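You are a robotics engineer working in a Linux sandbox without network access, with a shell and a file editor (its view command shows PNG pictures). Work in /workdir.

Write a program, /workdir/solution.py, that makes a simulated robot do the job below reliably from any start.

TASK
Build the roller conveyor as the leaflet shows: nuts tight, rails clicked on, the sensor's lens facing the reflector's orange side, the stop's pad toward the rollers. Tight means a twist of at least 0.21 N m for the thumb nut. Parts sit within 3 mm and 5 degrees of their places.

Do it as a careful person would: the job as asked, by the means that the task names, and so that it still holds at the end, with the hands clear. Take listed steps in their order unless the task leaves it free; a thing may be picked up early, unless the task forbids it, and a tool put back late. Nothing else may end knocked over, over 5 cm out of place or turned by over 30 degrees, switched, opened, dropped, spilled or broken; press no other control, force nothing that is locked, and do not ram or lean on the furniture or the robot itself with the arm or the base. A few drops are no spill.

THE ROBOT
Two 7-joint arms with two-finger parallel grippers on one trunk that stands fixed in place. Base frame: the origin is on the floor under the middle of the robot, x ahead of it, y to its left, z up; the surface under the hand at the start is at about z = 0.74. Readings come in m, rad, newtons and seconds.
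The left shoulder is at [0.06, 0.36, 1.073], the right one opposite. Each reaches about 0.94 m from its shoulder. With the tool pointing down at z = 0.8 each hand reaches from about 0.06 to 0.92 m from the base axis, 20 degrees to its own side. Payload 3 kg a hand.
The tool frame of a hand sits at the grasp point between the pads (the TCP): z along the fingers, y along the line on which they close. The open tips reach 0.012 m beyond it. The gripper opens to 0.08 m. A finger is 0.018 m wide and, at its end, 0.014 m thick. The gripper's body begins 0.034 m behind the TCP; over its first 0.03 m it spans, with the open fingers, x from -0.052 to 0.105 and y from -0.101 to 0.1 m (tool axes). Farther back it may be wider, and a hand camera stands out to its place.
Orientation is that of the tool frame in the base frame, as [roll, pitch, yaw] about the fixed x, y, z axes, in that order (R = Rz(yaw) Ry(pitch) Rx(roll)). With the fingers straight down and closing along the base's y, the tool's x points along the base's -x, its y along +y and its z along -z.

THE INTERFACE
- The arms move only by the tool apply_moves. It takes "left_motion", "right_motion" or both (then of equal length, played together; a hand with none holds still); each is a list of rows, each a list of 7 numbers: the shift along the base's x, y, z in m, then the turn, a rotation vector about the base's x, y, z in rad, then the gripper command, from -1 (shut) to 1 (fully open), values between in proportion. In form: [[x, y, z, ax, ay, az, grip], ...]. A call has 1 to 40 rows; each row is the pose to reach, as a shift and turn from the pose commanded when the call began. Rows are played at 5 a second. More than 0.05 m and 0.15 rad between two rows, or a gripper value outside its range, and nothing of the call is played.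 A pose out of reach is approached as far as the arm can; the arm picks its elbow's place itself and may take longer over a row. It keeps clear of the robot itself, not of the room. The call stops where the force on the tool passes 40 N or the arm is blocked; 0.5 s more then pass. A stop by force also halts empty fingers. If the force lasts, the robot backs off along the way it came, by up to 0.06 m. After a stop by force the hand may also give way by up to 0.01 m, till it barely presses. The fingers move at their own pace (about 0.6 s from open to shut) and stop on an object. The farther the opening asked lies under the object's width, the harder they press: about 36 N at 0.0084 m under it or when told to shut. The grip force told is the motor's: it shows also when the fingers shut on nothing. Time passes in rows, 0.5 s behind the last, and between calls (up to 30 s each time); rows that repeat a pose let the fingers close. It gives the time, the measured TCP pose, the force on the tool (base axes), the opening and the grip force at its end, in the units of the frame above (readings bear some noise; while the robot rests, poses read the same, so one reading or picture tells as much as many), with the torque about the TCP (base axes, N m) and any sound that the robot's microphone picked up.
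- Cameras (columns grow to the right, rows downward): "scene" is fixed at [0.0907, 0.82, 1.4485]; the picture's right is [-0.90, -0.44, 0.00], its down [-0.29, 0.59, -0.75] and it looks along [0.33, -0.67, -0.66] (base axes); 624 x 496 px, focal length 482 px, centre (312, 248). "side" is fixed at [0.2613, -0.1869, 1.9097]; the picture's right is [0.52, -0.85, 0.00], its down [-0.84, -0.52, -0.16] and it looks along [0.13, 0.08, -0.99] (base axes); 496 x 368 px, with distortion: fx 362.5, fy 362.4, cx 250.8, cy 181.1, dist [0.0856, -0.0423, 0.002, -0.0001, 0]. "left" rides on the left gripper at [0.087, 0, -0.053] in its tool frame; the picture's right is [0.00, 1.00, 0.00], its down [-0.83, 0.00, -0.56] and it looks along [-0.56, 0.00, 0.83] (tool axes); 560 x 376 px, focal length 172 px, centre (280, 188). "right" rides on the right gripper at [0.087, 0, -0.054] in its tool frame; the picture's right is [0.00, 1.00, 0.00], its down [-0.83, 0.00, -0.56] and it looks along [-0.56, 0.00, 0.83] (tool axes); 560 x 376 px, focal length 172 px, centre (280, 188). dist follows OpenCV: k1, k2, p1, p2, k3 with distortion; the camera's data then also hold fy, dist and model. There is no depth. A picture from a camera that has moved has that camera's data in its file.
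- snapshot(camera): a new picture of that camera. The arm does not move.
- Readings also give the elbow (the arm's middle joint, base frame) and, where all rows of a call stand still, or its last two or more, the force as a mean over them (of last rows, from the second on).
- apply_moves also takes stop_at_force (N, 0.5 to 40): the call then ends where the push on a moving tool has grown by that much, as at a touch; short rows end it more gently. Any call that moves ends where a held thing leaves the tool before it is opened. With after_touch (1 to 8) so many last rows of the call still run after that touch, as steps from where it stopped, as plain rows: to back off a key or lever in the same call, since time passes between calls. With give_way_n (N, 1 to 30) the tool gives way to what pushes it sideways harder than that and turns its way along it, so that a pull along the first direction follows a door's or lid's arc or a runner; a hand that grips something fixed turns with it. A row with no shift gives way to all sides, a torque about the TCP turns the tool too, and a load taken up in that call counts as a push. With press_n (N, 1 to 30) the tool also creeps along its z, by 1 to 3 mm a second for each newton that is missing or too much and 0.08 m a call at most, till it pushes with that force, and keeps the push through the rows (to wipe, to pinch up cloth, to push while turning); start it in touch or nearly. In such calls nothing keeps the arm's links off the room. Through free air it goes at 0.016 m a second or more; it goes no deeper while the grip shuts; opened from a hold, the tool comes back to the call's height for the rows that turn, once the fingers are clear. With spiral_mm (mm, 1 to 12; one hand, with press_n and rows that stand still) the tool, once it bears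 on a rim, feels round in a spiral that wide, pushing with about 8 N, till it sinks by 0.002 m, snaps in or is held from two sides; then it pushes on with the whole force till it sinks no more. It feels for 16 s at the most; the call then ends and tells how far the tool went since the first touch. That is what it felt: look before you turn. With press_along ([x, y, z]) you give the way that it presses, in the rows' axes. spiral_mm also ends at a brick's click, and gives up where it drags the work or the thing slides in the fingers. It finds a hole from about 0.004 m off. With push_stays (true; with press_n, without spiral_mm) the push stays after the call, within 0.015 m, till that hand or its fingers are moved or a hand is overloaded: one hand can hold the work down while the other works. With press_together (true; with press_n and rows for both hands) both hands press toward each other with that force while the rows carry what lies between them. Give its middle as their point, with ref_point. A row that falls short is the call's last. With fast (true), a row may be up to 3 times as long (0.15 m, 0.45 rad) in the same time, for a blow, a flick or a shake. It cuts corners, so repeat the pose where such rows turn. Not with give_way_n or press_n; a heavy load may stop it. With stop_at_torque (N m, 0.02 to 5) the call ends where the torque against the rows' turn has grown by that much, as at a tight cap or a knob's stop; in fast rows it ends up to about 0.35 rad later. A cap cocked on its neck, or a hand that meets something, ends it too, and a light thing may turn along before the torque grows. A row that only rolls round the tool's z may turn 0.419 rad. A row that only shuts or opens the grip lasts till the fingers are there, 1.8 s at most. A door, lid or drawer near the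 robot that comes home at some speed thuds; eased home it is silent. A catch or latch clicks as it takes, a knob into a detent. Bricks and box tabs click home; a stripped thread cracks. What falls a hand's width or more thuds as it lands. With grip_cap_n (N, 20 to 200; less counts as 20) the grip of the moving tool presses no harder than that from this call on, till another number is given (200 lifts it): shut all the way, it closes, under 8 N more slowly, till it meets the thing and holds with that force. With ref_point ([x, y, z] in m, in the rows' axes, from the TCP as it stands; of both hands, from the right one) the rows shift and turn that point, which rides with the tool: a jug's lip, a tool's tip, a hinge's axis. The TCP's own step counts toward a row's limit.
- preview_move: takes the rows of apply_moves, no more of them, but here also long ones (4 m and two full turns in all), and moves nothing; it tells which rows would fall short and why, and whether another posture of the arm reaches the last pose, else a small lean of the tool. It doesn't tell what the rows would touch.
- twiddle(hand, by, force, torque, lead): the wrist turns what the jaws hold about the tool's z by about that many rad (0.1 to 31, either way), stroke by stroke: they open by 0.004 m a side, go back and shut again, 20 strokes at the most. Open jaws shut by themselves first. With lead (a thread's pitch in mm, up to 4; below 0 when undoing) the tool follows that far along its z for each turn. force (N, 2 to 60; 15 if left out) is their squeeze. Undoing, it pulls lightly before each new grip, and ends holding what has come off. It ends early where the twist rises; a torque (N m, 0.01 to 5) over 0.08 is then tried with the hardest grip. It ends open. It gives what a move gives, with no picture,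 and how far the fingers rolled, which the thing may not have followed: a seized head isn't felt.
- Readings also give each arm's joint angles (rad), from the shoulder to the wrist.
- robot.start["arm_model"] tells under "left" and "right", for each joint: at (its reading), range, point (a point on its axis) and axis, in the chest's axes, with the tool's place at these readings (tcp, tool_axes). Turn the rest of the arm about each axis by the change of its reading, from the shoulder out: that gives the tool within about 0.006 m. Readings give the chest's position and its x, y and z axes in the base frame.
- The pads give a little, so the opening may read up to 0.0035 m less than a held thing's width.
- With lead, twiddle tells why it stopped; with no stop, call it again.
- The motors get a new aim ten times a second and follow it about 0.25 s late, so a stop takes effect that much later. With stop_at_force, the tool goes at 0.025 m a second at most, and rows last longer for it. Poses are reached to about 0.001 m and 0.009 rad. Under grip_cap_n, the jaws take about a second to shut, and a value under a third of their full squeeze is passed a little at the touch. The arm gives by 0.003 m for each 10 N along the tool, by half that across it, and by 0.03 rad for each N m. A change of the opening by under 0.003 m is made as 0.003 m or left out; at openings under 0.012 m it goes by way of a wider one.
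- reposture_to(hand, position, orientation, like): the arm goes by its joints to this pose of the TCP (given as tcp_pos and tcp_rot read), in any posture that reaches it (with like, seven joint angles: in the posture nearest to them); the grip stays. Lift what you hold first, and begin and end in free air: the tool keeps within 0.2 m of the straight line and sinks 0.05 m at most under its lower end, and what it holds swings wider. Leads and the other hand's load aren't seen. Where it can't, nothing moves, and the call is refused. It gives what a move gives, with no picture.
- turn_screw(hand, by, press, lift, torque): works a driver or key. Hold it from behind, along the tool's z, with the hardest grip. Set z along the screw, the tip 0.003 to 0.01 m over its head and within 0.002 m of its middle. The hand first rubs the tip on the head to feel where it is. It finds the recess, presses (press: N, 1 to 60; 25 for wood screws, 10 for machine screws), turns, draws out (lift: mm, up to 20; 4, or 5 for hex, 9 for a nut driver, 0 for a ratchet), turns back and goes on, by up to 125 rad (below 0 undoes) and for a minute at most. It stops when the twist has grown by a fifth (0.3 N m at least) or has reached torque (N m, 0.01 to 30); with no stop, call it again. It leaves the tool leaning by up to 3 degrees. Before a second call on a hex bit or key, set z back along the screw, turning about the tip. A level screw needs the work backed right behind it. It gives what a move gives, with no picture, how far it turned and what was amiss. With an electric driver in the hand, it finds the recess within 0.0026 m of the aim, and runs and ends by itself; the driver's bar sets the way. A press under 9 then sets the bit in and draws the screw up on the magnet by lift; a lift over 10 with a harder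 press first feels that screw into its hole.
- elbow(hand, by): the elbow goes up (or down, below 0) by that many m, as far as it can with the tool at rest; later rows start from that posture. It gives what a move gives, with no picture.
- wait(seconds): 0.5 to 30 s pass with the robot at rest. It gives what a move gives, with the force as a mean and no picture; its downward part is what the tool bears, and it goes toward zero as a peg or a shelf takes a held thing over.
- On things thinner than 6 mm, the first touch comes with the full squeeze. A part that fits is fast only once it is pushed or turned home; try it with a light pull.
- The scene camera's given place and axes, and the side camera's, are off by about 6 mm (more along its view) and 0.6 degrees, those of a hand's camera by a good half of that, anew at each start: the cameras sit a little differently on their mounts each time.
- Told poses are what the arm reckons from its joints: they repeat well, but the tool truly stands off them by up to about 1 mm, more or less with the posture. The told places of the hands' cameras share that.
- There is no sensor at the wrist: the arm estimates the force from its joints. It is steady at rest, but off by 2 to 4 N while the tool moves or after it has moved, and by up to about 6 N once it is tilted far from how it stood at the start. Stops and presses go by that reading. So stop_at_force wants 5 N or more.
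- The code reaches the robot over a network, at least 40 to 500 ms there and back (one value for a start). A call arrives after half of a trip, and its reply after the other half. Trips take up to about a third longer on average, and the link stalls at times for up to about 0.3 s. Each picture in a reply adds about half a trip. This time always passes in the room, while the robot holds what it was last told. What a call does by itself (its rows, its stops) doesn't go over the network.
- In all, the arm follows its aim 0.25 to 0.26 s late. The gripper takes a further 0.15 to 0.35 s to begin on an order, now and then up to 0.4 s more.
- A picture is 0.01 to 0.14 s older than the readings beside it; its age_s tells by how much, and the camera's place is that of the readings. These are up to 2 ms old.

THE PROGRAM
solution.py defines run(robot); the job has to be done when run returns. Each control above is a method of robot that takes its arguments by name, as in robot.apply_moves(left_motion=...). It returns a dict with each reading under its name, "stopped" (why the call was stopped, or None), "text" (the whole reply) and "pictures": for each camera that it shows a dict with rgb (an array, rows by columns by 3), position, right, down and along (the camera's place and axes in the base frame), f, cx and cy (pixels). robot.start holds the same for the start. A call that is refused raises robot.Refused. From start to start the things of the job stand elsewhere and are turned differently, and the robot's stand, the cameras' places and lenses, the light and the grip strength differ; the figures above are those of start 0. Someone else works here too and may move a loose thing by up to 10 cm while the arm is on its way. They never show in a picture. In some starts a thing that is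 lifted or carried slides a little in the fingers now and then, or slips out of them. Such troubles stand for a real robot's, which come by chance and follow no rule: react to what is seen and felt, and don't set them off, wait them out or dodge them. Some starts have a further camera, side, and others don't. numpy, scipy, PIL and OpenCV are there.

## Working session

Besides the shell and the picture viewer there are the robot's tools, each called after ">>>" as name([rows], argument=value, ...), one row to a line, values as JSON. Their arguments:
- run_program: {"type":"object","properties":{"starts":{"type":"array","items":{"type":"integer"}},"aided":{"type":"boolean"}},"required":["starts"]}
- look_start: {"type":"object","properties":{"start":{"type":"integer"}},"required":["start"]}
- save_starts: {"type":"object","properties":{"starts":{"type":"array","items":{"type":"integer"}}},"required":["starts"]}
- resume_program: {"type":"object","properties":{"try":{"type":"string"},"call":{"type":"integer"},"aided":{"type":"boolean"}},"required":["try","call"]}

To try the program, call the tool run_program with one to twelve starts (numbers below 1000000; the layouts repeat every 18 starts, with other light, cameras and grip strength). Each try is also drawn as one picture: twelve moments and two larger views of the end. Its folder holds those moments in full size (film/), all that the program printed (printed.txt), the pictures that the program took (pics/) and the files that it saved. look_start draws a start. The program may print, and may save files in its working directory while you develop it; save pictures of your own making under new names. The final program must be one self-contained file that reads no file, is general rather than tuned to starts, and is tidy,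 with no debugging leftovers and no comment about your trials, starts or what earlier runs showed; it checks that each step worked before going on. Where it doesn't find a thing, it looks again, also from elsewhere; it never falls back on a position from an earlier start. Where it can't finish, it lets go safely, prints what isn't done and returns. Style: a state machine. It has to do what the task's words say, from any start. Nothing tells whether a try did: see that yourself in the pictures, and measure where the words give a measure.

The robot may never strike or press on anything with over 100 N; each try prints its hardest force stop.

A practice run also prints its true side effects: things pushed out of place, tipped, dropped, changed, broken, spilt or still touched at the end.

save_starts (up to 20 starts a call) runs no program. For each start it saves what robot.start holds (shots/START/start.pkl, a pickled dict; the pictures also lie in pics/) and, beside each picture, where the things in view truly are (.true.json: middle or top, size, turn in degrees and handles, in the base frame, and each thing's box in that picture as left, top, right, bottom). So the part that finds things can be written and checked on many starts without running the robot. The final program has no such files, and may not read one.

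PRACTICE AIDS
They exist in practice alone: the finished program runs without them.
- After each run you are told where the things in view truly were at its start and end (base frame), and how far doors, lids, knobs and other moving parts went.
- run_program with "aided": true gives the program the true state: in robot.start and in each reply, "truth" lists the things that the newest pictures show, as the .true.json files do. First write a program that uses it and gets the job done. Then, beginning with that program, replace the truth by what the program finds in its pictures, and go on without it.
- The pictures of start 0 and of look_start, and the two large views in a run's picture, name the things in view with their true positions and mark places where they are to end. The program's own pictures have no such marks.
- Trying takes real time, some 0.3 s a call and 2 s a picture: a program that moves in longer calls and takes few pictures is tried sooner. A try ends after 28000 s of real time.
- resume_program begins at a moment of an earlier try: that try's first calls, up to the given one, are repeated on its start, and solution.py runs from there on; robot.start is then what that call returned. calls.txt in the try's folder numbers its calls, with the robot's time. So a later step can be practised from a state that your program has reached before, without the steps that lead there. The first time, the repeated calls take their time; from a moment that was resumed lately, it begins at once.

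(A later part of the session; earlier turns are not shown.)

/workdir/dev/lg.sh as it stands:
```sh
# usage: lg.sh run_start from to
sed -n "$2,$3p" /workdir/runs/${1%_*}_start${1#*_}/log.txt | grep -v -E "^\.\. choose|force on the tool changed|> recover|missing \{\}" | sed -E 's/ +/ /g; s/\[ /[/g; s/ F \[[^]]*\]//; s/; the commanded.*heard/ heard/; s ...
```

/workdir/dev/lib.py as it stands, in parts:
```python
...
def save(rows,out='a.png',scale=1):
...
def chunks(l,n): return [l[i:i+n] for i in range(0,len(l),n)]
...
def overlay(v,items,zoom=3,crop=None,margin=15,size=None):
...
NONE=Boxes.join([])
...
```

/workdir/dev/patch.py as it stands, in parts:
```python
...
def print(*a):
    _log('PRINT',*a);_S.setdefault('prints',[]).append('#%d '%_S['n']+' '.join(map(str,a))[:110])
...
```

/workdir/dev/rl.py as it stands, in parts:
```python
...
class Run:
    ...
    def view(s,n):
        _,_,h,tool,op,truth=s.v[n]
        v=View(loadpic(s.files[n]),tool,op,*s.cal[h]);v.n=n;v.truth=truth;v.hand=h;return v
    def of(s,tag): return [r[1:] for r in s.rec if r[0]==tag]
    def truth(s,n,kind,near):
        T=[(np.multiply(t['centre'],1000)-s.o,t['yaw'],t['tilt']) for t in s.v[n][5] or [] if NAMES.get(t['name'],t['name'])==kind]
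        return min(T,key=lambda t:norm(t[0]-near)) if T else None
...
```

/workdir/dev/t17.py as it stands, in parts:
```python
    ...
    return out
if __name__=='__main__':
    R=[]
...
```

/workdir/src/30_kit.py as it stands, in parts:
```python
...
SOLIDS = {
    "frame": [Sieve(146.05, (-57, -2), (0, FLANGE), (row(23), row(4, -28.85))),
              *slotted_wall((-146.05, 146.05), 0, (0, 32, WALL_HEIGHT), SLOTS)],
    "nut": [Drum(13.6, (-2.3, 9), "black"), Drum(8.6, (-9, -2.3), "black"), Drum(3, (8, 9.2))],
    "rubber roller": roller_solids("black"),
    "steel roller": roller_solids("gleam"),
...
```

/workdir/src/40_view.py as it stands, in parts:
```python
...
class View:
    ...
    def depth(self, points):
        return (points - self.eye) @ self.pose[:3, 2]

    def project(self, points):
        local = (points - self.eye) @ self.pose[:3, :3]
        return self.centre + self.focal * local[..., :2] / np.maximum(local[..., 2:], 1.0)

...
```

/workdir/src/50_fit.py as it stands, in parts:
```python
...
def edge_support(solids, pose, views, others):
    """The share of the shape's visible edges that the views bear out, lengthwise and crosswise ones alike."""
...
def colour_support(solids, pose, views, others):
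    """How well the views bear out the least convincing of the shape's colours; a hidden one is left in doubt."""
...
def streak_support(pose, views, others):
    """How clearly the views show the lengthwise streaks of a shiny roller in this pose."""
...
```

>>> run_program(starts=[0,1,3,5,7,9,10,12], aided=true)

```text
start 0: the program ran to its end; ended at 1163 s after 562 calls; force stops 0; side effects: rc stop is still touched; picture: runs/017_start0/film.png
truly, at the start (base frame, m): side frame middle [0.475, 0.225, 0.766], turned 175.0 degrees; side frame middle [0.413, 0.431, 0.766], turned 132.0 degrees; steel roller middle [0.428, -0.189, 0.763], turned -6.0 degrees; steel roller middle [0.425, -0.323, 0.756], turned -77.0 degrees; steel roller middle [0.463, -0.002, 0.763], turned 73.0 degrees; steel roller middle [0.375, -0.498, 0.75], turned -97.0 degrees; rubber roller middle [0.307, -0.215, 0.75], turned 100.0 degrees; steel roller middle [0.522, -0.117, 0.763], turned 32.0 degrees; rubber roller middle [0.555, -0.246, 0.75], turned 96.0 degrees; steel roller middle [0.773, -0.24, 0.75], turned -150.0 degrees; light sensor middle [0.311, -0.063, 0.763], turned -66.0 degrees; reflector middle [0.64, -0.185, 0.782], turned 151.0 degrees; end stop middle [0.335, 0.005, 0.775], turned -92.0 degrees; thumb nut middle [0.294, 0.114, 0.749], turned -12.0 degrees; guide rail middle [0.497, -0.399, 0.749], turned 3.0 degrees; thumb nut middle [0.312, 0.051, 0.749], turned -107.0 degrees
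truly, at the end (base frame, m): side frame middle [0.428, -0.03, 0.779], turned -90.0 degrees; side frame middle [0.572, -0.03, 0.779], turned 90.0 degrees; steel roller middle [0.5, 0.023, 0.788], turned -90.0 degrees; steel roller middle [0.5, -0.083, 0.788], turned -90.0 degrees; steel roller middle [0.5, -0.152, 0.788], turned 90.0 degrees; steel roller middle [0.5, 0.092, 0.788], turned -87.0 degrees; rubber roller middle [0.499, -0.048, 0.788], turned 90.0 degrees; steel roller middle [0.5, -0.013, 0.788], turned 89.0 degrees; rubber roller middle [0.5, -0.117, 0.788], turned 90.0 degrees; steel roller middle [0.5, 0.057, 0.788], turned -88.0 degrees; light sensor middle [0.443, 0.142, 0.795], turned -90.0 degrees; reflector middle [0.56, 0.142, 0.795], turned -90.0 degrees; end stop middle [0.078, 0.084, 0.175], turned -161.0 degrees; thumb nut middle [0.589, -0.03, 0.765], turned 57.0 degrees; guide rail middle [0.456, -0.03, 0.807], turned 90.0 degrees; thumb nut middle [0.411, -0.03, 0.765], turned -95.0 degrees
ob.failures for job in self.world.jobs))
                        ~~~~~~~~~~~~~~~~~~~~~^^^^^^^^^^^^^^^^^^^^^^^^^^^^^^^^^^^^^^^^^^^^^^
  File "numpy/random/_generator.pyx", line 5082, in numpy.random._generator.default_rng
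  File "numpy/random/_pcg64.pyx", line 123, in numpy.random._pcg64.PCG64.__init__
  File "numpy/random/bit_generator.pyx", line 535, in numpy.random.bit_generator.BitGenerator.__init__
  File "numpy/random/bit_generator.pyx", line 307, in numpy.random.bit_generator.SeedSequence.__init__
TypeError: SeedSequence expects int or sequence of ints for entropy not 6.6000000000000005

calls 562 pics 130 sim 1162.5 real 2605 cpu 289 0 fails #169 approach: the steel roller is not where it was

start 1: the simulator could not run this start; take another

start 3: the simulator could not run this start; take another

start 5: the program ran to its end; ended at 692 s after 277 calls; force stops 0; side effects: none; picture: runs/017_start5/film.png
truly, at the start (base frame, m): side frame middle [0.645, 0.342, 0.766], turned 179.0 degrees; side frame middle [0.628, 0.453, 0.766], turned 172.0 degrees; steel roller middle [0.47, -0.218, 0.76], turned 0.0 degrees; steel roller middle [0.55, -0.218, 0.76], turned 0.0 degrees; steel roller middle [0.684, -0.504, 0.75], turned 98.0 degrees; steel roller middle [0.605, 0.122, 0.763], turned -142.0 degrees; rubber roller middle [0.688, 0.053, 0.763], turned 163.0 degrees; steel roller middle [0.651, -0.239, 0.756], turned 108.0 degrees; rubber roller middle [0.436, -0.36, 0.75], turned 4.0 degrees; steel roller middle [0.819, -0.161, 0.75], turned 24.0 degrees; light sensor middle [0.524, 0.215, 0.782], turned -44.0 degrees; reflector middle [0.518, 0.12, 0.782], turned -128.0 degrees; end stop middle [0.458, -0.023, 0.781], turned -5.0 degrees; thumb nut middle [0.511, -0.081, 0.749], turned 101.0 degrees; guide rail middle [0.665, -0.338, 0.749], turned 14.0 degrees; thumb nut middle [0.434, 0.234, 0.749], turned -98.0 degrees
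truly, at the end (base frame, m): side frame middle [0.578, 0.07, 0.779], turned -90.0 degrees; side frame middle [0.723, 0.07, 0.779], turned 90.0 degrees; steel roller middle [0.47, -0.218, 0.76], turned 0.0 degrees; steel roller middle [0.55, -0.218, 0.76], turned 0.0 degrees; steel roller middle [0.684, -0.504, 0.75], turned 98.0 degrees; steel roller middle [0.53, 0.555, 0.75], turned -90.0 degrees; rubber roller middle [0.712, -0.404, 0.75], turned 90.0 degrees; steel roller middle [0.651, -0.239, 0.756], turned 108.0 degrees; rubber roller middle [0.436, -0.36, 0.75], turned 4.0 degrees; steel roller middle [0.819, -0.161, 0.75], turned 24.0 degrees; light sensor middle [0.524, 0.215, 0.782], turned -44.0 degrees; reflector middle [0.441, 0.331, 0.782], turned 90.0 degrees; end stop middle [0.458, -0.023, 0.781], turned -5.0 degrees; thumb nut middle [0.739, 0.07, 0.765], turned 76.0 degrees; guide rail middle [0.665, -0.338, 0.749], turned 14.0 degrees; thumb nut middle [0.591, 0.084, 0.768], turned -28.0 degrees
calls 277 pics 87 sim 691.9 real 1761 cpu 234 10 fails #277 Not done: near nut, rubber roller in slot 4, rubber roller in slot 2, steel roller in slot 8, steel roller in

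start 7: the simulator could not run this start; take another

start 9: the simulator could not run this start; take another

start 10: the program ran to its end; ended at 1009 s after 358 calls; force stops 0; side effects: none; picture: runs/017_start10/film.png
truly, at the start (base frame, m): side frame middle [0.495, 0.446, 0.766], turned 4.0 degrees; side frame middle [0.51, 0.533, 0.766], turned -180.0 degrees; steel roller middle [0.309, 0.168, 0.75], turned -17.0 degrees; steel roller middle [0.447, -0.101, 0.756], turned -115.0 degrees; steel roller middle [0.456, -0.248, 0.75], turned -87.0 degrees; steel roller middle [0.522, 0.059, 0.763], turned 169.0 degrees; rubber roller middle [0.638, -0.001, 0.763], turned -99.0 degrees; steel roller middle [0.61, -0.118, 0.76], turned 0.0 degrees; rubber roller middle [0.584, -0.279, 0.75], turned -100.0 degrees; steel roller middle [0.648, 0.09, 0.763], turned 48.0 degrees; light sensor middle [0.455, -0.036, 0.782], turned -105.0 degrees; reflector middle [0.421, 0.34, 0.782], turned 107.0 degrees; end stop middle [0.416, 0.125, 0.775], turned -26.0 degrees; thumb nut middle [0.531, 0.651, 0.749], turned -83.0 degrees; guide rail middle [0.57, -0.21, 0.749], turned 4.0 degrees; thumb nut middle [0.36, 0.254, 0.749], turned 13.0 degrees
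truly, at the end (base frame, m): side frame middle [0.478, 0.17, 0.779], turned -90.0 degrees; side frame middle [0.623, 0.17, 0.779], turned 90.0 degrees; steel roller middle [0.55, 0.222, 0.788], turned 90.0 degrees; steel roller middle [0.447, -0.101, 0.756], turned -115.0 degrees; steel roller middle [0.456, -0.248, 0.75], turned -87.0 degrees; steel roller middle [0.551, 0.188, 0.788], turned -90.0 degrees; rubber roller middle [0.55, 0.083, 0.788], turned 90.0 degrees; steel roller middle [0.55, 0.292, 0.788], turned 90.0 degrees; rubber roller middle [0.55, 0.153, 0.788], turned -90.0 degrees; steel roller middle [0.55, 0.257, 0.788], turned 90.0 degrees; light sensor middle [0.455, -0.036, 0.782], turned -105.0 degrees; reflector middle [0.421, 0.34, 0.782], turned 107.0 degrees; end stop middle [0.69, 0.475, 0.751], turned -180.0 degrees; thumb nut middle [0.639, 0.17, 0.765], turned -160.0 degrees; guide rail middle [0.57, -0.21, 0.749], turned 4.0 degrees; thumb nut middle [0.461, 0.17, 0.765], turned -21.0 degrees
fault_rng(sum(job.failures for job in self.world.jobs))
                        ~~~~~~~~~~~~~~~~~~~~~^^^^^^^^^^^^^^^^^^^^^^^^^^^^^^^^^^^^^^^^^^^^^^
  File "numpy/random/_generator.pyx", line 5082, in numpy.random._generator.default_rng
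  File "numpy/random/_pcg64.pyx", line 123, in numpy.random._pcg64.PCG64.__init__
  File "numpy/random/bit_generator.pyx", line 535, in numpy.random.bit_generator.BitGenerator.__init__
  File "numpy/random/bit_generator.pyx", line 307, in numpy.random.bit_generator.SeedSequence.__init__
TypeError: SeedSequence expects int or sequence of ints for entropy not 6.6

calls 358 pics 101 sim 1008.4 real 2241 cpu 330 2 fails #351 approach: the steel roller is not where it was

start 12: the program ran to its end; ended at 643 s after 244 calls; force stops 0; side effects: none; picture: runs/017_start12/film.png
truly, at the start (base frame, m): side frame middle [0.569, 0.327, 0.766], turned 2.0 degrees; side frame middle [0.6, 0.418, 0.766], turned -178.0 degrees; steel roller middle [0.38, 0.004, 0.75], turned -172.0 degrees; steel roller middle [0.54, -0.017, 0.763], turned 167.0 degrees; steel roller middle [0.571, -0.405, 0.75], turned 121.0 degrees; steel roller middle [0.635, 0.013, 0.763], turned 113.0 degrees; rubber roller middle [0.412, -0.222, 0.758], turned -9.0 degrees; steel roller middle [0.519, -0.138, 0.75], turned 90.0 degrees; rubber roller middle [0.428, -0.407, 0.75], turned 4.0 degrees; steel roller middle [0.634, -0.081, 0.763], turned -103.0 degrees; light sensor middle [0.425, -0.083, 0.788], turned 28.0 degrees; reflector middle [0.473, 0.167, 0.782], turned -157.0 degrees; end stop middle [0.565, -0.231, 0.781], turned 139.0 degrees; thumb nut middle [0.551, 0.527, 0.749], turned -146.0 degrees; guide rail middle [0.538, -0.303, 0.749], turned -178.0 degrees; thumb nut middle [0.414, 0.188, 0.749], turned -140.0 degrees
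truly, at the end (base frame, m): side frame middle [0.528, 0.07, 0.779], turned -90.0 degrees; side frame middle [0.672, 0.07, 0.779], turned 90.0 degrees; steel roller middle [0.38, 0.004, 0.75], turned -172.0 degrees; steel roller middle [0.674, -0.407, 0.75], turned 180.0 degrees; steel roller middle [0.571, -0.405, 0.75], turned 121.0 degrees; steel roller middle [0.718, 0.511, 0.75], turned 90.0 degrees; rubber roller middle [0.601, 0.052, 0.788], turned 90.0 degrees; steel roller middle [0.519, -0.138, 0.75], turned 90.0 degrees; rubber roller middle [0.601, -0.017, 0.788], turned 90.0 degrees; steel roller middle [0.719, -0.376, 0.75], turned 180.0 degrees; light sensor middle [0.425, -0.083, 0.788], turned 28.0 degrees; reflector middle [0.405, 0.164, 0.782], turned 90.0 degrees; end stop middle [0.565, -0.231, 0.781], turned 139.0 degrees; thumb nut middle [0.689, 0.07, 0.765], turned 178.0 degrees; guide rail middle [0.538, -0.303, 0.749], turned -178.0 degrees; thumb nut middle [0.511, 0.07, 0.765], turned 154.0 degrees
fault_rng(sum(job.failures for job in self.world.jobs))
                        ~~~~~~~~~~~~~~~~~~~~~^^^^^^^^^^^^^^^^^^^^^^^^^^^^^^^^^^^^^^^^^^^^^^
  File "numpy/random/_generator.pyx", line 5082, in numpy.random._generator.default_rng
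  File "numpy/random/_pcg64.pyx", line 123, in numpy.random._pcg64.PCG64.__init__
  File "numpy/random/bit_generator.pyx", line 535, in numpy.random.bit_generator.BitGenerator.__init__
  File "numpy/random/bit_generator.pyx", line 307, in numpy.random.bit_generator.SeedSequence.__init__
TypeError: SeedSequence expects int or sequence of ints for entropy not 3.6

calls 244 pics 67 sim 642.9 real 1704 cpu 175 0 fails #237 approach: the steel roller is not where it was
```

```bash
cd /workdir; ls runs | grep 017; free -m | head -2; sh dev/lg.sh 017_0 1 999 | grep -n "^==" | cut -c1-150 | tail -9; n=$(grep -n "^==.*reflector |" runs/017_start0/log.txt | head -1 | cut -d: -f1); sh dev/lg.sh 017_0 $n 999 | grep -v -E "File|\^|Trace" | head -60
```

```text
017_start0
017_start1
017_start10
017_start12
017_start3
017_start5
017_start7
017_start9
               total        used        free      shared  buff/cache   available
Mem:            3984         347        3667          13         188        3637
230:== #434 t933 steel roller in slot 1 | steel roller fit left [61. 484.4 2.2] y0.0 t0.1 34 -> [-0. -123.4 54.4] y-0.0 t10.0 24 cost 1.4 1s
237:== #450 t963 far rail | rail fit right [3.5 -425.2 2.7] y-5.8 t0.8 26 -> [45. -0. 60.] y90.0 t0.0 24 cost 0.7 0s
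244:== #466 t993 far rail fasten right [45. 0. 76.] y90.0 t0.0 0.0
246:== #471 t1002 near rail | rail fit right [-2.8 -368.9 2.4] y3.5 t0.1 17 -> [-45. -0. 60.] y90.0 t0.0 24 cost 1.6 0s
253:== #485 t1026 near rail fasten right [-45. 0. 76.] y90.0 t0.0 0.0
255:== #490 t1035 reflector | reflector fit right [140. -155. 69.5] y60.1 t0.4 47 -> [60. 172. 82.] y180.0 t0.0 45 cost 0.8 0s
263:== #505 t1061 sensor | sensor fit left [105.4 338. 69.8] y-90.0 t0.0 37 -> [-60. 172. 82.] y0.0 t0.0 35 cost 1.4 0s
271:== #523 t1094 stop | stop ASIDE right [-164.9 42.6 12.4] y88.5 t44.9 62 -> [-185.1 95. 5.6] y0.0 t45.0 65 cost 28.4 1s
279:== #540 t1124 stop | stop ASIDE left [-167. 95. 8.5] y0.0 t29.6 67 -> [-205.1 95. 50. ] y-0.0 t60.0 65 cost 8.0 2s
== #490 t1035 reflector | reflector fit right [140. -155. 69.5] y60.1 t0.4 47 -> [60. 172. 82.] y180.0 t0.0 45 cost 0.8 0s
 sight reflector [492, 494] m0.48 [139.8 -155.1 -12.3] y60.7 t0.4 d [-0. 0.4 0.2 0.1 0. 0.7] terr[-0.1 0.2 0.4] yaw151.0 tilt0
 feel #496 left -0.3 err [-0. 0.7 -0.3 -0.2 0.1 0.1] w47.1
 grip w33.3 g 35.5
 align #499 held d [0.3 1.8 -0.1 -0.5 -0. 0. ] drift [-0.6 0. 0.2 0. 0.1 -0.2] prior terr[-0.1 1.1 0.6] yaw-90.0 tilt1 post terr[0.8 -0.3 0.5] 
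 feel #501 left 4.4 err [0.6 0.3 4.4 -0. -0.2 -0.2] w33.3
 feel #502 left 13.7 err [1.1 1.4 13.7 -0.3 -0.4 -0.2] w33.3
 sight reflector [505] m0.54 [59.7 172.2 0.1] y179.9 t0.0 d [-0.3 0.2 0.1 0. 0. -0.1] terr[-0.2 0.2 -0.2] yaw-90.0 tilt0
== #505 t1061 sensor | sensor fit left [105.4 338. 69.8] y-90.0 t0.0 37 -> [-60. 172. 82.] y0.0 t0.0 35 cost 1.4 0s
 sight sensor [510, 512] m0.52 [105.2 338.7 -12.4] y-89.5 t0.0 d [-0.2 0.7 -0.2 -0. 0. 0.5] terr[1.2 -0.8 0.3] yaw180.0 tilt0
 feel #514 left 0.2 err [0.2 -0. 0.2 -0. -0.1 0.3] w37.2
 grip w23.4 g 36.4
 align #517 held d [-0.3 0.2 -0.4 0.2 0.4 0.1] drift [0.2 0. 0.3 0. -0. 0.2] prior terr[-0.9 -0.6 1. ] yaw-90.0 tilt1 post terr[-0.4 -0.3 1. ] 
 feel #519 left 4.5 err [-0.6 0.4 4.5 0. 0.1 -0.1] w23.4
 feel #520 left 13.9 err [-0.4 -0.1 13.9 0.2 0.1 -0.1] w23.4
 sight sensor [523] m0.48 [-59.3 171.7 -0. ] y0.1 t0.0 d [0.7 -0.3 -0. 0. 0. 0.1] terr[0.2 -0.3 -0.3] yaw-90.0 tilt0
== #523 t1094 stop | stop ASIDE right [-164.9 42.6 12.4] y88.5 t44.9 62 -> [-185.1 95. 5.6] y0.0 t45.0 65 cost 28.4 1s
 sight stop [527, 529] m0.58 [-165.1 31.7 57.2] y22.4 t179.8 d [-0.2 -0.2 0.3 -0. -0.1 0.5] terr[-0.2 -0.2 -0.1] yaw-92.0 tilt180
 feel #531 left 0.0 err [0.1 -0.4 0. -0.1 -0.1 -0. ] w61.9
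 grip w53.3 g 36.2
 align #534 held d [-2. -0.3 0.2 -0.1 -0. 0.2] drift [0. 0. 0. 0. 0. 0.] prior terr[-1.4 -0.2 -1.6] yaw123.0 tilt90 post terr[0.1 -0.6 -0.3] 
 feel #536 left 4.2 err [-0.1 0.4 4.2 -0.2 -0.1 0.1] w53.3
 sight stop [539] m0.39 [-229.6 94.9 -4.9] y-180.0 t89.6 d [0.1 -0.1 0.1 -0. -0.4 0. ] terr[0.4 -0.1 0.1] yaw0.0 tilt90
 preview right hand would fall short: row 7 (row 7: the arm would meet the robot's body; short by 0.069 m and 0.0 rad; another posture of the arm reaches the last po
== #540 t1124 stop | stop ASIDE left [-167. 95. 8.5] y0.0 t29.6 67 -> [-205.1 95. 50. ] y-0.0 t60.0 65 cost 8.0 2s
 sight stop [544, 546] m0.48 [-229.4 96.3 -7.2] y-179.4 t86.8 d [0.2 1.3 -2.4 0.9 -2.8 -0.3] terr[0.4 1. -0.6] yaw0.0 tilt90
 feel #548 left -0.4 err [-0. -0.1 -0.4 -0. 0.2 -0. ] w66.8
 grip w53.0 g 35.7
 align #551 held d [1. 0.6 0.5 0. -0.2 0.1] drift [0. 0. 0. 0. 0. -0.] prior terr[-0.4 -0.2 0. ] yaw-1.0 tilt3 post terr[-0.6 0.4 -1.2] 
 feel #553 left 3.7 err [-0. 0.1 3.7 -0.2 -0. 0.2] w53.0
 #555 STOP None heard thud [-204.3 95.1 89.8] y0.4 t59.8
 sight stop [556] m0.03 [-190.5 93.4 -13.3] y-179.5 t0.0 d [1.6 -1.6 -0.6 0. 0. 0.5] terr[228.5 -20.6 599.4] yaw-161.0 tilt180
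 > search #556
 sight stop [558, 560, 562] m0.00 [-189. 94.6 -9.6] y-179.4 t0.1 d [3.1 -0.4 3.1 -0.1 0.1 0.6] terr[230.1 -19.3 603.1] yaw-161.0 tilt180
 missing {'stop': 1} 10s
 > search_table #562
 try: _run(robot)
 Builder(robot).run()
 state = state()
 def g(self,*a,**k): return f(o,self,*a,**k)
 h=self.held;r=o(self)
 views, chance = [], np.random.default_rng(sum(job.failures for job in self.world.jobs))
TypeError: SeedSequence expects int or sequence of ints for entropy not 6.6000000000000005
```

```bash
cd /workdir && n=$(grep -n "^==.*near nut |" runs/017_start5/log.txt | head -1 | cut -d: -f1); sh dev/lg.sh 017_5 $n 999 | head -42; for s in 10 12; do echo; echo "## $s"; sh dev/lg.sh 017_$s 1 999 | grep -E -B3 -A6 "PRINT|spiral" | grep -v -E "File|\^|Trace" | head -50; done
```

```text
== #171 t442 near nut | nut fit left [28. -46.2 23.2] y0.2 t9.6 41 -> [-90.3 0.8 30.3] y-30.0 t8.0 39 cost 1.3 1s
 sight nut [173, 175] m0.29 [31.2 -47. 10.7] y0.0 t3.3 d [1.2 -0.2 -0.7 -0.3 -0.6 0. ] terr[-1.8 -1. -2.6] yaw-85.0 tilt90
 feel #177 left 0.4 err [0.1 -0.2 0.4 0.3 -0. -0.1] w40.6
 grip w26.2 g 42.2
 align #180 held d [-0.4 -0.4 -0.4 0.1 -0.5 -0. ] drift [-0.2 -0.2 0. -0. -0. -0. ] prior terr[-2.5 1.9 -3.6] yaw-112.0 tilt88 post terr[-2.2 1.5 -3.2] 
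 feel #182 left 12.1 err [-0. 0.3 12.1 -0.2 -0. -0.1] w26.2
 #183 STOP stopped in row 3 (left hand): it sank and bears again, or is held from two sides; the comm heard None [-98.8 -11.5 29.2] y-30.4 t7.8
 spiral [-8.2 -12.9 -9. 0.5 -0.4 -0.3] 18s clock: 480.7 left_tcp_pos: [0.5514, 0.0581, 0.7811] left_tcp_rot: [3.13, 0.136, 2.609] left_ft_force: [1.1, -1.1, 2.5] lef
 sight nut [186] m0.04 [-89.6 4.2 19.1] y0.0 t0.6 d [-0.7 4.2 0.7 -0.6 0.1 0. ] terr[37.4 14.2 16.8] yaw-113.0 tilt147
 > search #186
 sight sensor [188, 190, 192] m0.48 [-127.9 143.3 -12.9] y46.6 t0.1 d [0.1 0.3 -0.5 0.1 0.1 0.1] terr[-0.2 0. -0.2] yaw-44.0 tilt0
 sight reflector [188, 190, 192] m0.38 [-132.4 50.1 -13. ] y142.0 t0.3 d [0.4 0.2 -0.1 0.1 -0. 1. ] terr[-0.3 -0.2 -0.3] yaw-128.0 tilt0
 sight nut [188, 190, 192] m0.05 [-89. -0.7 18.3] y-0.0 t0.4 d [-0.1 -0.7 -0.1 0.3 0.2 -0. ] terr[38. 9.3 16. ] yaw-113.0 tilt147
 found nut m0.38 [-124.6 -10.8 -3.8] y0.2 t22.5 terr[2.4 -0.8 -6.1] yaw-113.0 tilt147
== #196 t492 near nut | reflector ASIDE left [-132.7 49.6 56.2] y-39.0 t0.3 47 -> [-210.1 260. 56.3] y180.0 t0.0 45 cost 1.0 2s
 sight reflector [198, 200] m0.43 [-132.9 49.8 -12.3] y141.9 t0.1 d [-0.1 -0.1 0.6 -0.1 -0.1 0.9] terr[-0.9 -0.3 0.4] yaw-128.0 tilt0
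 feel #202 left -0.2 err [0.4 0.1 -0.2 0.1 0.1 0.1] w46.9
 grip w33.6 g 41.7
 align #205 held d [-0.2 0.5 -0.9 0. -0.4 0. ] drift [0. 0. -0. 0. 0. 0.] prior terr[-0.2 0. 0.2] yaw90.0 tilt0 post terr[-0.1 -0.5 1.1] 
 feel #207 left 5.3 err [0.3 -0.1 5.3 0.1 -0.1 -0.3] w33.6
 sight reflector [210] m0.57 [-209.3 260.4 -12.8] y-0.3 t0.1 d [0.8 0.4 -0.1 0.1 0. -0.3] terr[-0.3 -0.7 -0.1] yaw90.0 tilt0
== #211 t534 near nut | nut fit left [-128.8 -10. 11.1] y-150.5 t15.8 41 -> [-87. 1.1 33.7] y-150.0 t8.0 39 cost 2.5 1s
 sight nut [213, 215] m0.36 [-125.3 -10.8 -3.3] y0.2 t22.5 d [-0.6 -0.1 0.5 -0.1 0. -0.1] terr[1.7 -0.8 -5.6] yaw-113.0 tilt147
 feel #217 left 0.1 err [0.5 -0.1 0.1 -0.1 -0.1 -0. ] w40.9
 grip w26.9 g 41.5
 align #220 held d [-2.9 -0. -1.4 -0. -1.1 0. ] drift [-0.1 -0.3 0.3 0. 0.1 -0. ] prior terr[-1. 0.2 -6.4] yaw-114.0 tilt169 post terr[-3.2 -0.8 -4.9] 
 feel #222 left 6.4 err [0.5 0.3 6.4 -0.3 0. -0.2] w26.9
 sight nut [225] m0.02 [-91.2 1.8 18.2] y0.0 t0.4 d [-2.3 1.8 -0.2 0.3 0.3 0. ] terr[-32.2 -12.2 2.9] yaw-28.0 tilt51
 > search #225
 sight sensor [227, 229, 231] m0.49 [-127.7 143.1 -12.5] y46.7 t0.1 d [0.3 0.2 -0.2 0.1 0.1 0.2] terr[0. -0.2 0.2] yaw-44.0 tilt0
 sight nut [227, 229, 231] m0.05 [-88.7 -0.4 18.2] y-0.0 t0.3 d [0.2 -0.4 -0.2 -0.2 -0.2 -0. ] terr[-29.7 -14.4 2.9] yaw-28.0 tilt51
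 found nut m0.35 [-60.6 13.8 14. ] y-0.0 t0.9 terr[-1.6 -0.2 -1.3] yaw-28.0 tilt51
PRINT choose: no way found for the near nut
== #232 t571 near nut | nut fit left [-62.7 13.8 21.7] y-0.1 t15.4 41 -> [-91.1 0. 26.1] y0.0 t16.0 39 cost 0.8 1s
 sight nut [234, 236] m0.24 [-60.5 13.9 14.6] y-0.0 t0.8 d [0.1 0.1 0.6 0. -0.2 -0. ] terr[-1.5 -0.1 -0.7] yaw-28.0 tilt51
PRINT approach: the nut is not where it was
 feel #237 left 0.4 err [0.2 -0.3 -0.4 -0.2 0.1 0.1] w40.9
 > search #237
 sight sensor [239, 241, 243] m0.48 [-128.2 142.9 -12.4] y47.1 t0.1 d [-0.1 -0.1 -0. 0.1 0.1 0.6] terr[-0.4 -0.4 0.3] yaw-44.0 tilt0
 sight nut [239, 241, 243] m0.36 [-60.4 13.7 13.3] y-0.0 t1.6 d [0.2 -0.1 -0.8 1. -0.6 -0. ] terr[-1.4 -0.3 -2. ] yaw-28.0 tilt51
 found nut m0.23 [72.6 -5.8 22.5] y-0.0 t21.3 terr[-16.4 -5.8 10.2] yaw76.0 tilt0
== #244 t598 near nut | nut fit left [71.9 -5.8 30.4] y-0.0 t5.3 41 -> [-91. -0.6 26.1] y-165.0 t16.0 39 cost 0.5 1s

## 10
 feel #53 left 0.2 err [-0.4 0.6 0.2 -0.1 -0.1 0.1] w33.7
 grip w18.8 g 34.1
 #55 STOP stopped in row 12 (right hand): the held thing left the tool heard None [135.4 -229.2 50. ] y51.9 t0.5
PRINT carry: the right arm was stopped: stopped in row 12 (right hand): the held thing left the tool
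 feel #56 left -0.2 err [-0.3 0.4 0.2 -0. 0. -0.1] w0.0
 > search #56
 sight rubber roller [58, 60, 62] m0.41 [35.1 -447.9 -2. ] y170.5 t0.2 d [0.6 1. -0.1 -0. -0.2 -0.2] terr[1.1 1.1 0.7] yaw-100.0 tilt26
 sight steel roller [58, 60, 62] m0.37 [98.8 -79.2 9.7] y138.4 t0.1 d [0.7 1. 0. -0.1 -0.1 0.3] terr[0.8 0.8 -0.6] yaw48.0 tilt4
 sight steel roller [58, 60, 62] m0.44 [61.1 -287. 7.8] y89.7 t0.1 d [-0.1 0.1 -0.3 0.5 -0. 0. ] terr[1.1 1. 0.5] yaw0.0 tilt0
 sight rubber roller [58, 60, 62] m0.01 [135.8 -226.4 42.5] y-128.4 t2.6 d [0.1 2.4 -0. -2.1 1.7 -0.3] terr[28.8 -13.4 45.2] yaw103.0 tilt115
--
 align #172 held d [0. -0.4 -0.9 0. 0.2 -0. ] drift [-0.2 -0.4 0.2 -0. -0.1 -0. ] prior terr[0.7 -0.2 -2. ] yaw13.0 tilt0 post terr[1.1 -0.2 -1.2] 
 feel #174 left 6.7 err [1.2 0.2 6.7 -0.1 0.1 -0. ] w26.5
 #175 STOP stopped in row 3 (left hand): it sank and bears again, or is held from two sides; the comm heard None [-86.3 0.1 31.9] y0.3 t7.6
 spiral [-0.1 -0.1 0. 0. -0.2 0.4] 6s clock: 512.3 left_tcp_pos: [0.4634, 0.17, 0.7848] left_tcp_rot: [-3.14, -0.133, -3.141] left_ft_force: [-1.0, 0.3, 1.1] left_me
PRINT set_down: the nut does not go into its place
 > put_back #175
 align #177 held d [1.4 0.1 3.7 -0. 1.1 0. ] drift [0. 0. 0. 0. -0. 0.] prior terr[0.5 -0.6 4.4] yaw14.0 tilt0 post terr[-1.4 -0.5 0.9] 
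 feel #179 left 6.5 err [0.4 0. 6.5 -0.1 0.1 0.2] w26.4
 sight nut [182] m0.56 [-187.5 82.7 -5.2] y0.0 t0.3 d [2.3 -0.3 0.2 0. 0.3 -0. ] terr[0.5 -1.3 -1.5] yaw14.0 tilt0
 > search_seat #182
 sight sensor [184, 186, 188] m0.37 [-96.7 -206. -12.8] y-13.1 t0.2 d [0.6 -0.5 0. 0. -0. 2.3] terr[0.9 -0.6 -0.2] yaw-105.0 tilt0
--
 sight steel roller [346] m0.28 [-0.6 17.3 34.8] y0.1 t1.0 d [-0.6 -0.2 -0.2 -0. 1. 0.1] terr[-1.6 -0.7 -0.5] yaw-90.0 tilt0
== #347 t984 steel roller in slot 3 | steel roller fit right [-76.6 -285. 9. ] y155.3 t1.9 34 -> [27. -52.5 56.5] y180.0 t0.0 24 cost 2.2 3s
 sight steel roller [349, 351] m0.21 [-101.8 -271.7 3. ] y154.9 t1.4 d [-0.5 2. -0. -0.2 -0.5 -0.3] terr[1.2 -0.7 -0.3] yaw-115.0 tilt94
PRINT approach: the steel roller is not where it was
 feel #352 left 0.6 err [0.1 -0.4 -0.6 -0.1 0. -0.1] w33.5
 > search #352
 sight sensor [354, 356, 358] m0.34 [-95.8 -205.8 -11.8] y-15.9 t0.1 d [1.5 -0.3 1.1 -0. -0.1 -0.5] terr[1.7 -0.5 0.9] yaw-105.0 tilt0
 sight steel roller [354, 356, 358] m0.24 [-92.8 -418.6 -2.5] y4.3 t0.5 d [0.5 0.1 -0. -0. 0.1 -0.2] terr[1.2 -0.6 0.2] yaw-87.0 tilt116
 sight steel roller [354, 356, 358] m0.34 [-101.6 -273. 3.1] y154.7 t1.8 d [-0.3 0.7 0.2 -0.1 -0.1 -0.5] terr[1.4 -2. -0.2] yaw-115.0 tilt94
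 missing {'steel roller': 1} 15s

## 12
 sight rubber roller [232] m0.40 [0.4 -87.2 34.9] y-0.2 t0.2 d [0.4 0.3 -0.1 0. 0.2 -0.2] terr[-0.6 -0.2 -0.4] yaw90.0 tilt30
== #233 t620 steel roller in slot 8 | steel roller fit right [-27. -475.1 3.6] y31.6 t0.0 34 -> [-0. 122.5 54.5] y0.0 t0.0 32 cost 0.4 5s
 sight steel roller [235, 237] m0.24 [-26.4 -475. -1.9] y31.2 t0.0 d [0.6 0. -0.5 0. -0. -0.4] terr[2.6 -0. 0.8] yaw121.0 tilt116
PRINT approach: the steel roller is not where it was
 feel #238 left -0.1 err [-0.3 0.3 0.1 -0.1 0.1 -0.1] w33.8
 > search #238
 sight rail [240, 242, 244] m0.61 [-60.2 -373.8 -2.6] y2.0 t0.2 d [0.9 -0.2 -0.3 0.3 -0.1 0. ] terr[1.8 -0.8 1.1] yaw-178.0 tilt0
 sight stop [240, 242, 244] m0.57 [-35.8 -299.1 -5.7] y-40.5 t1.0 d [0.5 -0.6 0.9 -0. -0. 0.2] terr[2. -0.3 1. ] yaw139.0 tilt0
 sight steel roller [240, 242, 244] m0.26 [78.2 -476.7 -3.1] y89.3 t0.2 d [2.4 -1.3 -0. -0.2 0. -0.3] terr[4.2 0.3 -0.4] yaw180.0 tilt4
 sight steel roller [240, 242, 244] m0.36 [-27.3 -475.5 -1.3] y31.2 t0.0 d [-0.4 -0.4 0.1 0. -0. -0.4] terr[1.7 -0.5 1.4] yaw121.0 tilt116
```

```bash
cd /workdir/dev && ls ../runs/017_start1 ../runs/017_start9; sh lg.sh 017_5 1 999 | grep -E "left the tool" | grep STOP; cat > t20.py <<'EOF'
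from rl import *
def crop(v,c,half=24,size=130):
    u=v.project(c);s=half*v.focal/v.depth(c);M=np.array([[2*s/size,0,u[0]-s],[0,2*s/size,u[1]-s]])
    im=cv2.warpAffine(v.rgb,M,(size,size),flags=cv2.WARP_INVERSE_MAP|cv2.INTER_CUBIC);return np.uint8(255*(im/255.)**.6)
if __name__=='__main__':
  r=Run('017_5');ims=[]
  for st,k,p,ns,doubt,q,m,parts in r.of('sight'):
    if k=='nut' and ns[0]<240:
        for n in ns:
            t=r.truth(n,k,q[:3,3]);im=crop(r.view(n),t[0]);cv2.putText(im,'%d t%d'%(n,t[2]),(2,10),0,.35,(0,255,255));ims.append(im)
  for name,ns in (('017_10',(349,351)),('017_12',(235,237))):
    r=Run(name);q=[s[5] for s in r.of('sight') if s[3]==list(ns)][0];V=[r.view(n) for n in ns];K='steel roller'
    for v in V: ims.append(overlay(v,[(SOLIDS[K],q)],size=260));print([round(f,2) for f in (edge_support(SOLIDS[K],q,[v],NONE),colour_support(SOLIDS[K],q,[v],NONE),streak_support(q,[v],NONE))])
  save(chunks(ims[:-4],9)+[ims[-4:]])
EOF
python3 t20.py
```

```text
../runs/017_start1:
pics
printed.txt
solution.py

../runs/017_start9:
pics
printed.txt
solution.py
 #86 STOP stopped in row 9 (left hand): the held thing left the tool heard None [-9.7 270.3 93.1] y-27.2 t0.9
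 #132 STOP stopped in row 20 (left hand): the held thing left the tool heard None [9.8 42.7 91.9] y-11.7 t0.2
[np.float64(0.27), np.float64(0.99), np.float64(0.99)]
[np.float64(0.24), np.float64(0.99), np.float64(0.52)]
[np.float64(0.23), np.float64(0.98), np.float64(0.99)]
[np.float64(0.26), np.float64(0.97), np.float64(0.99)]
```

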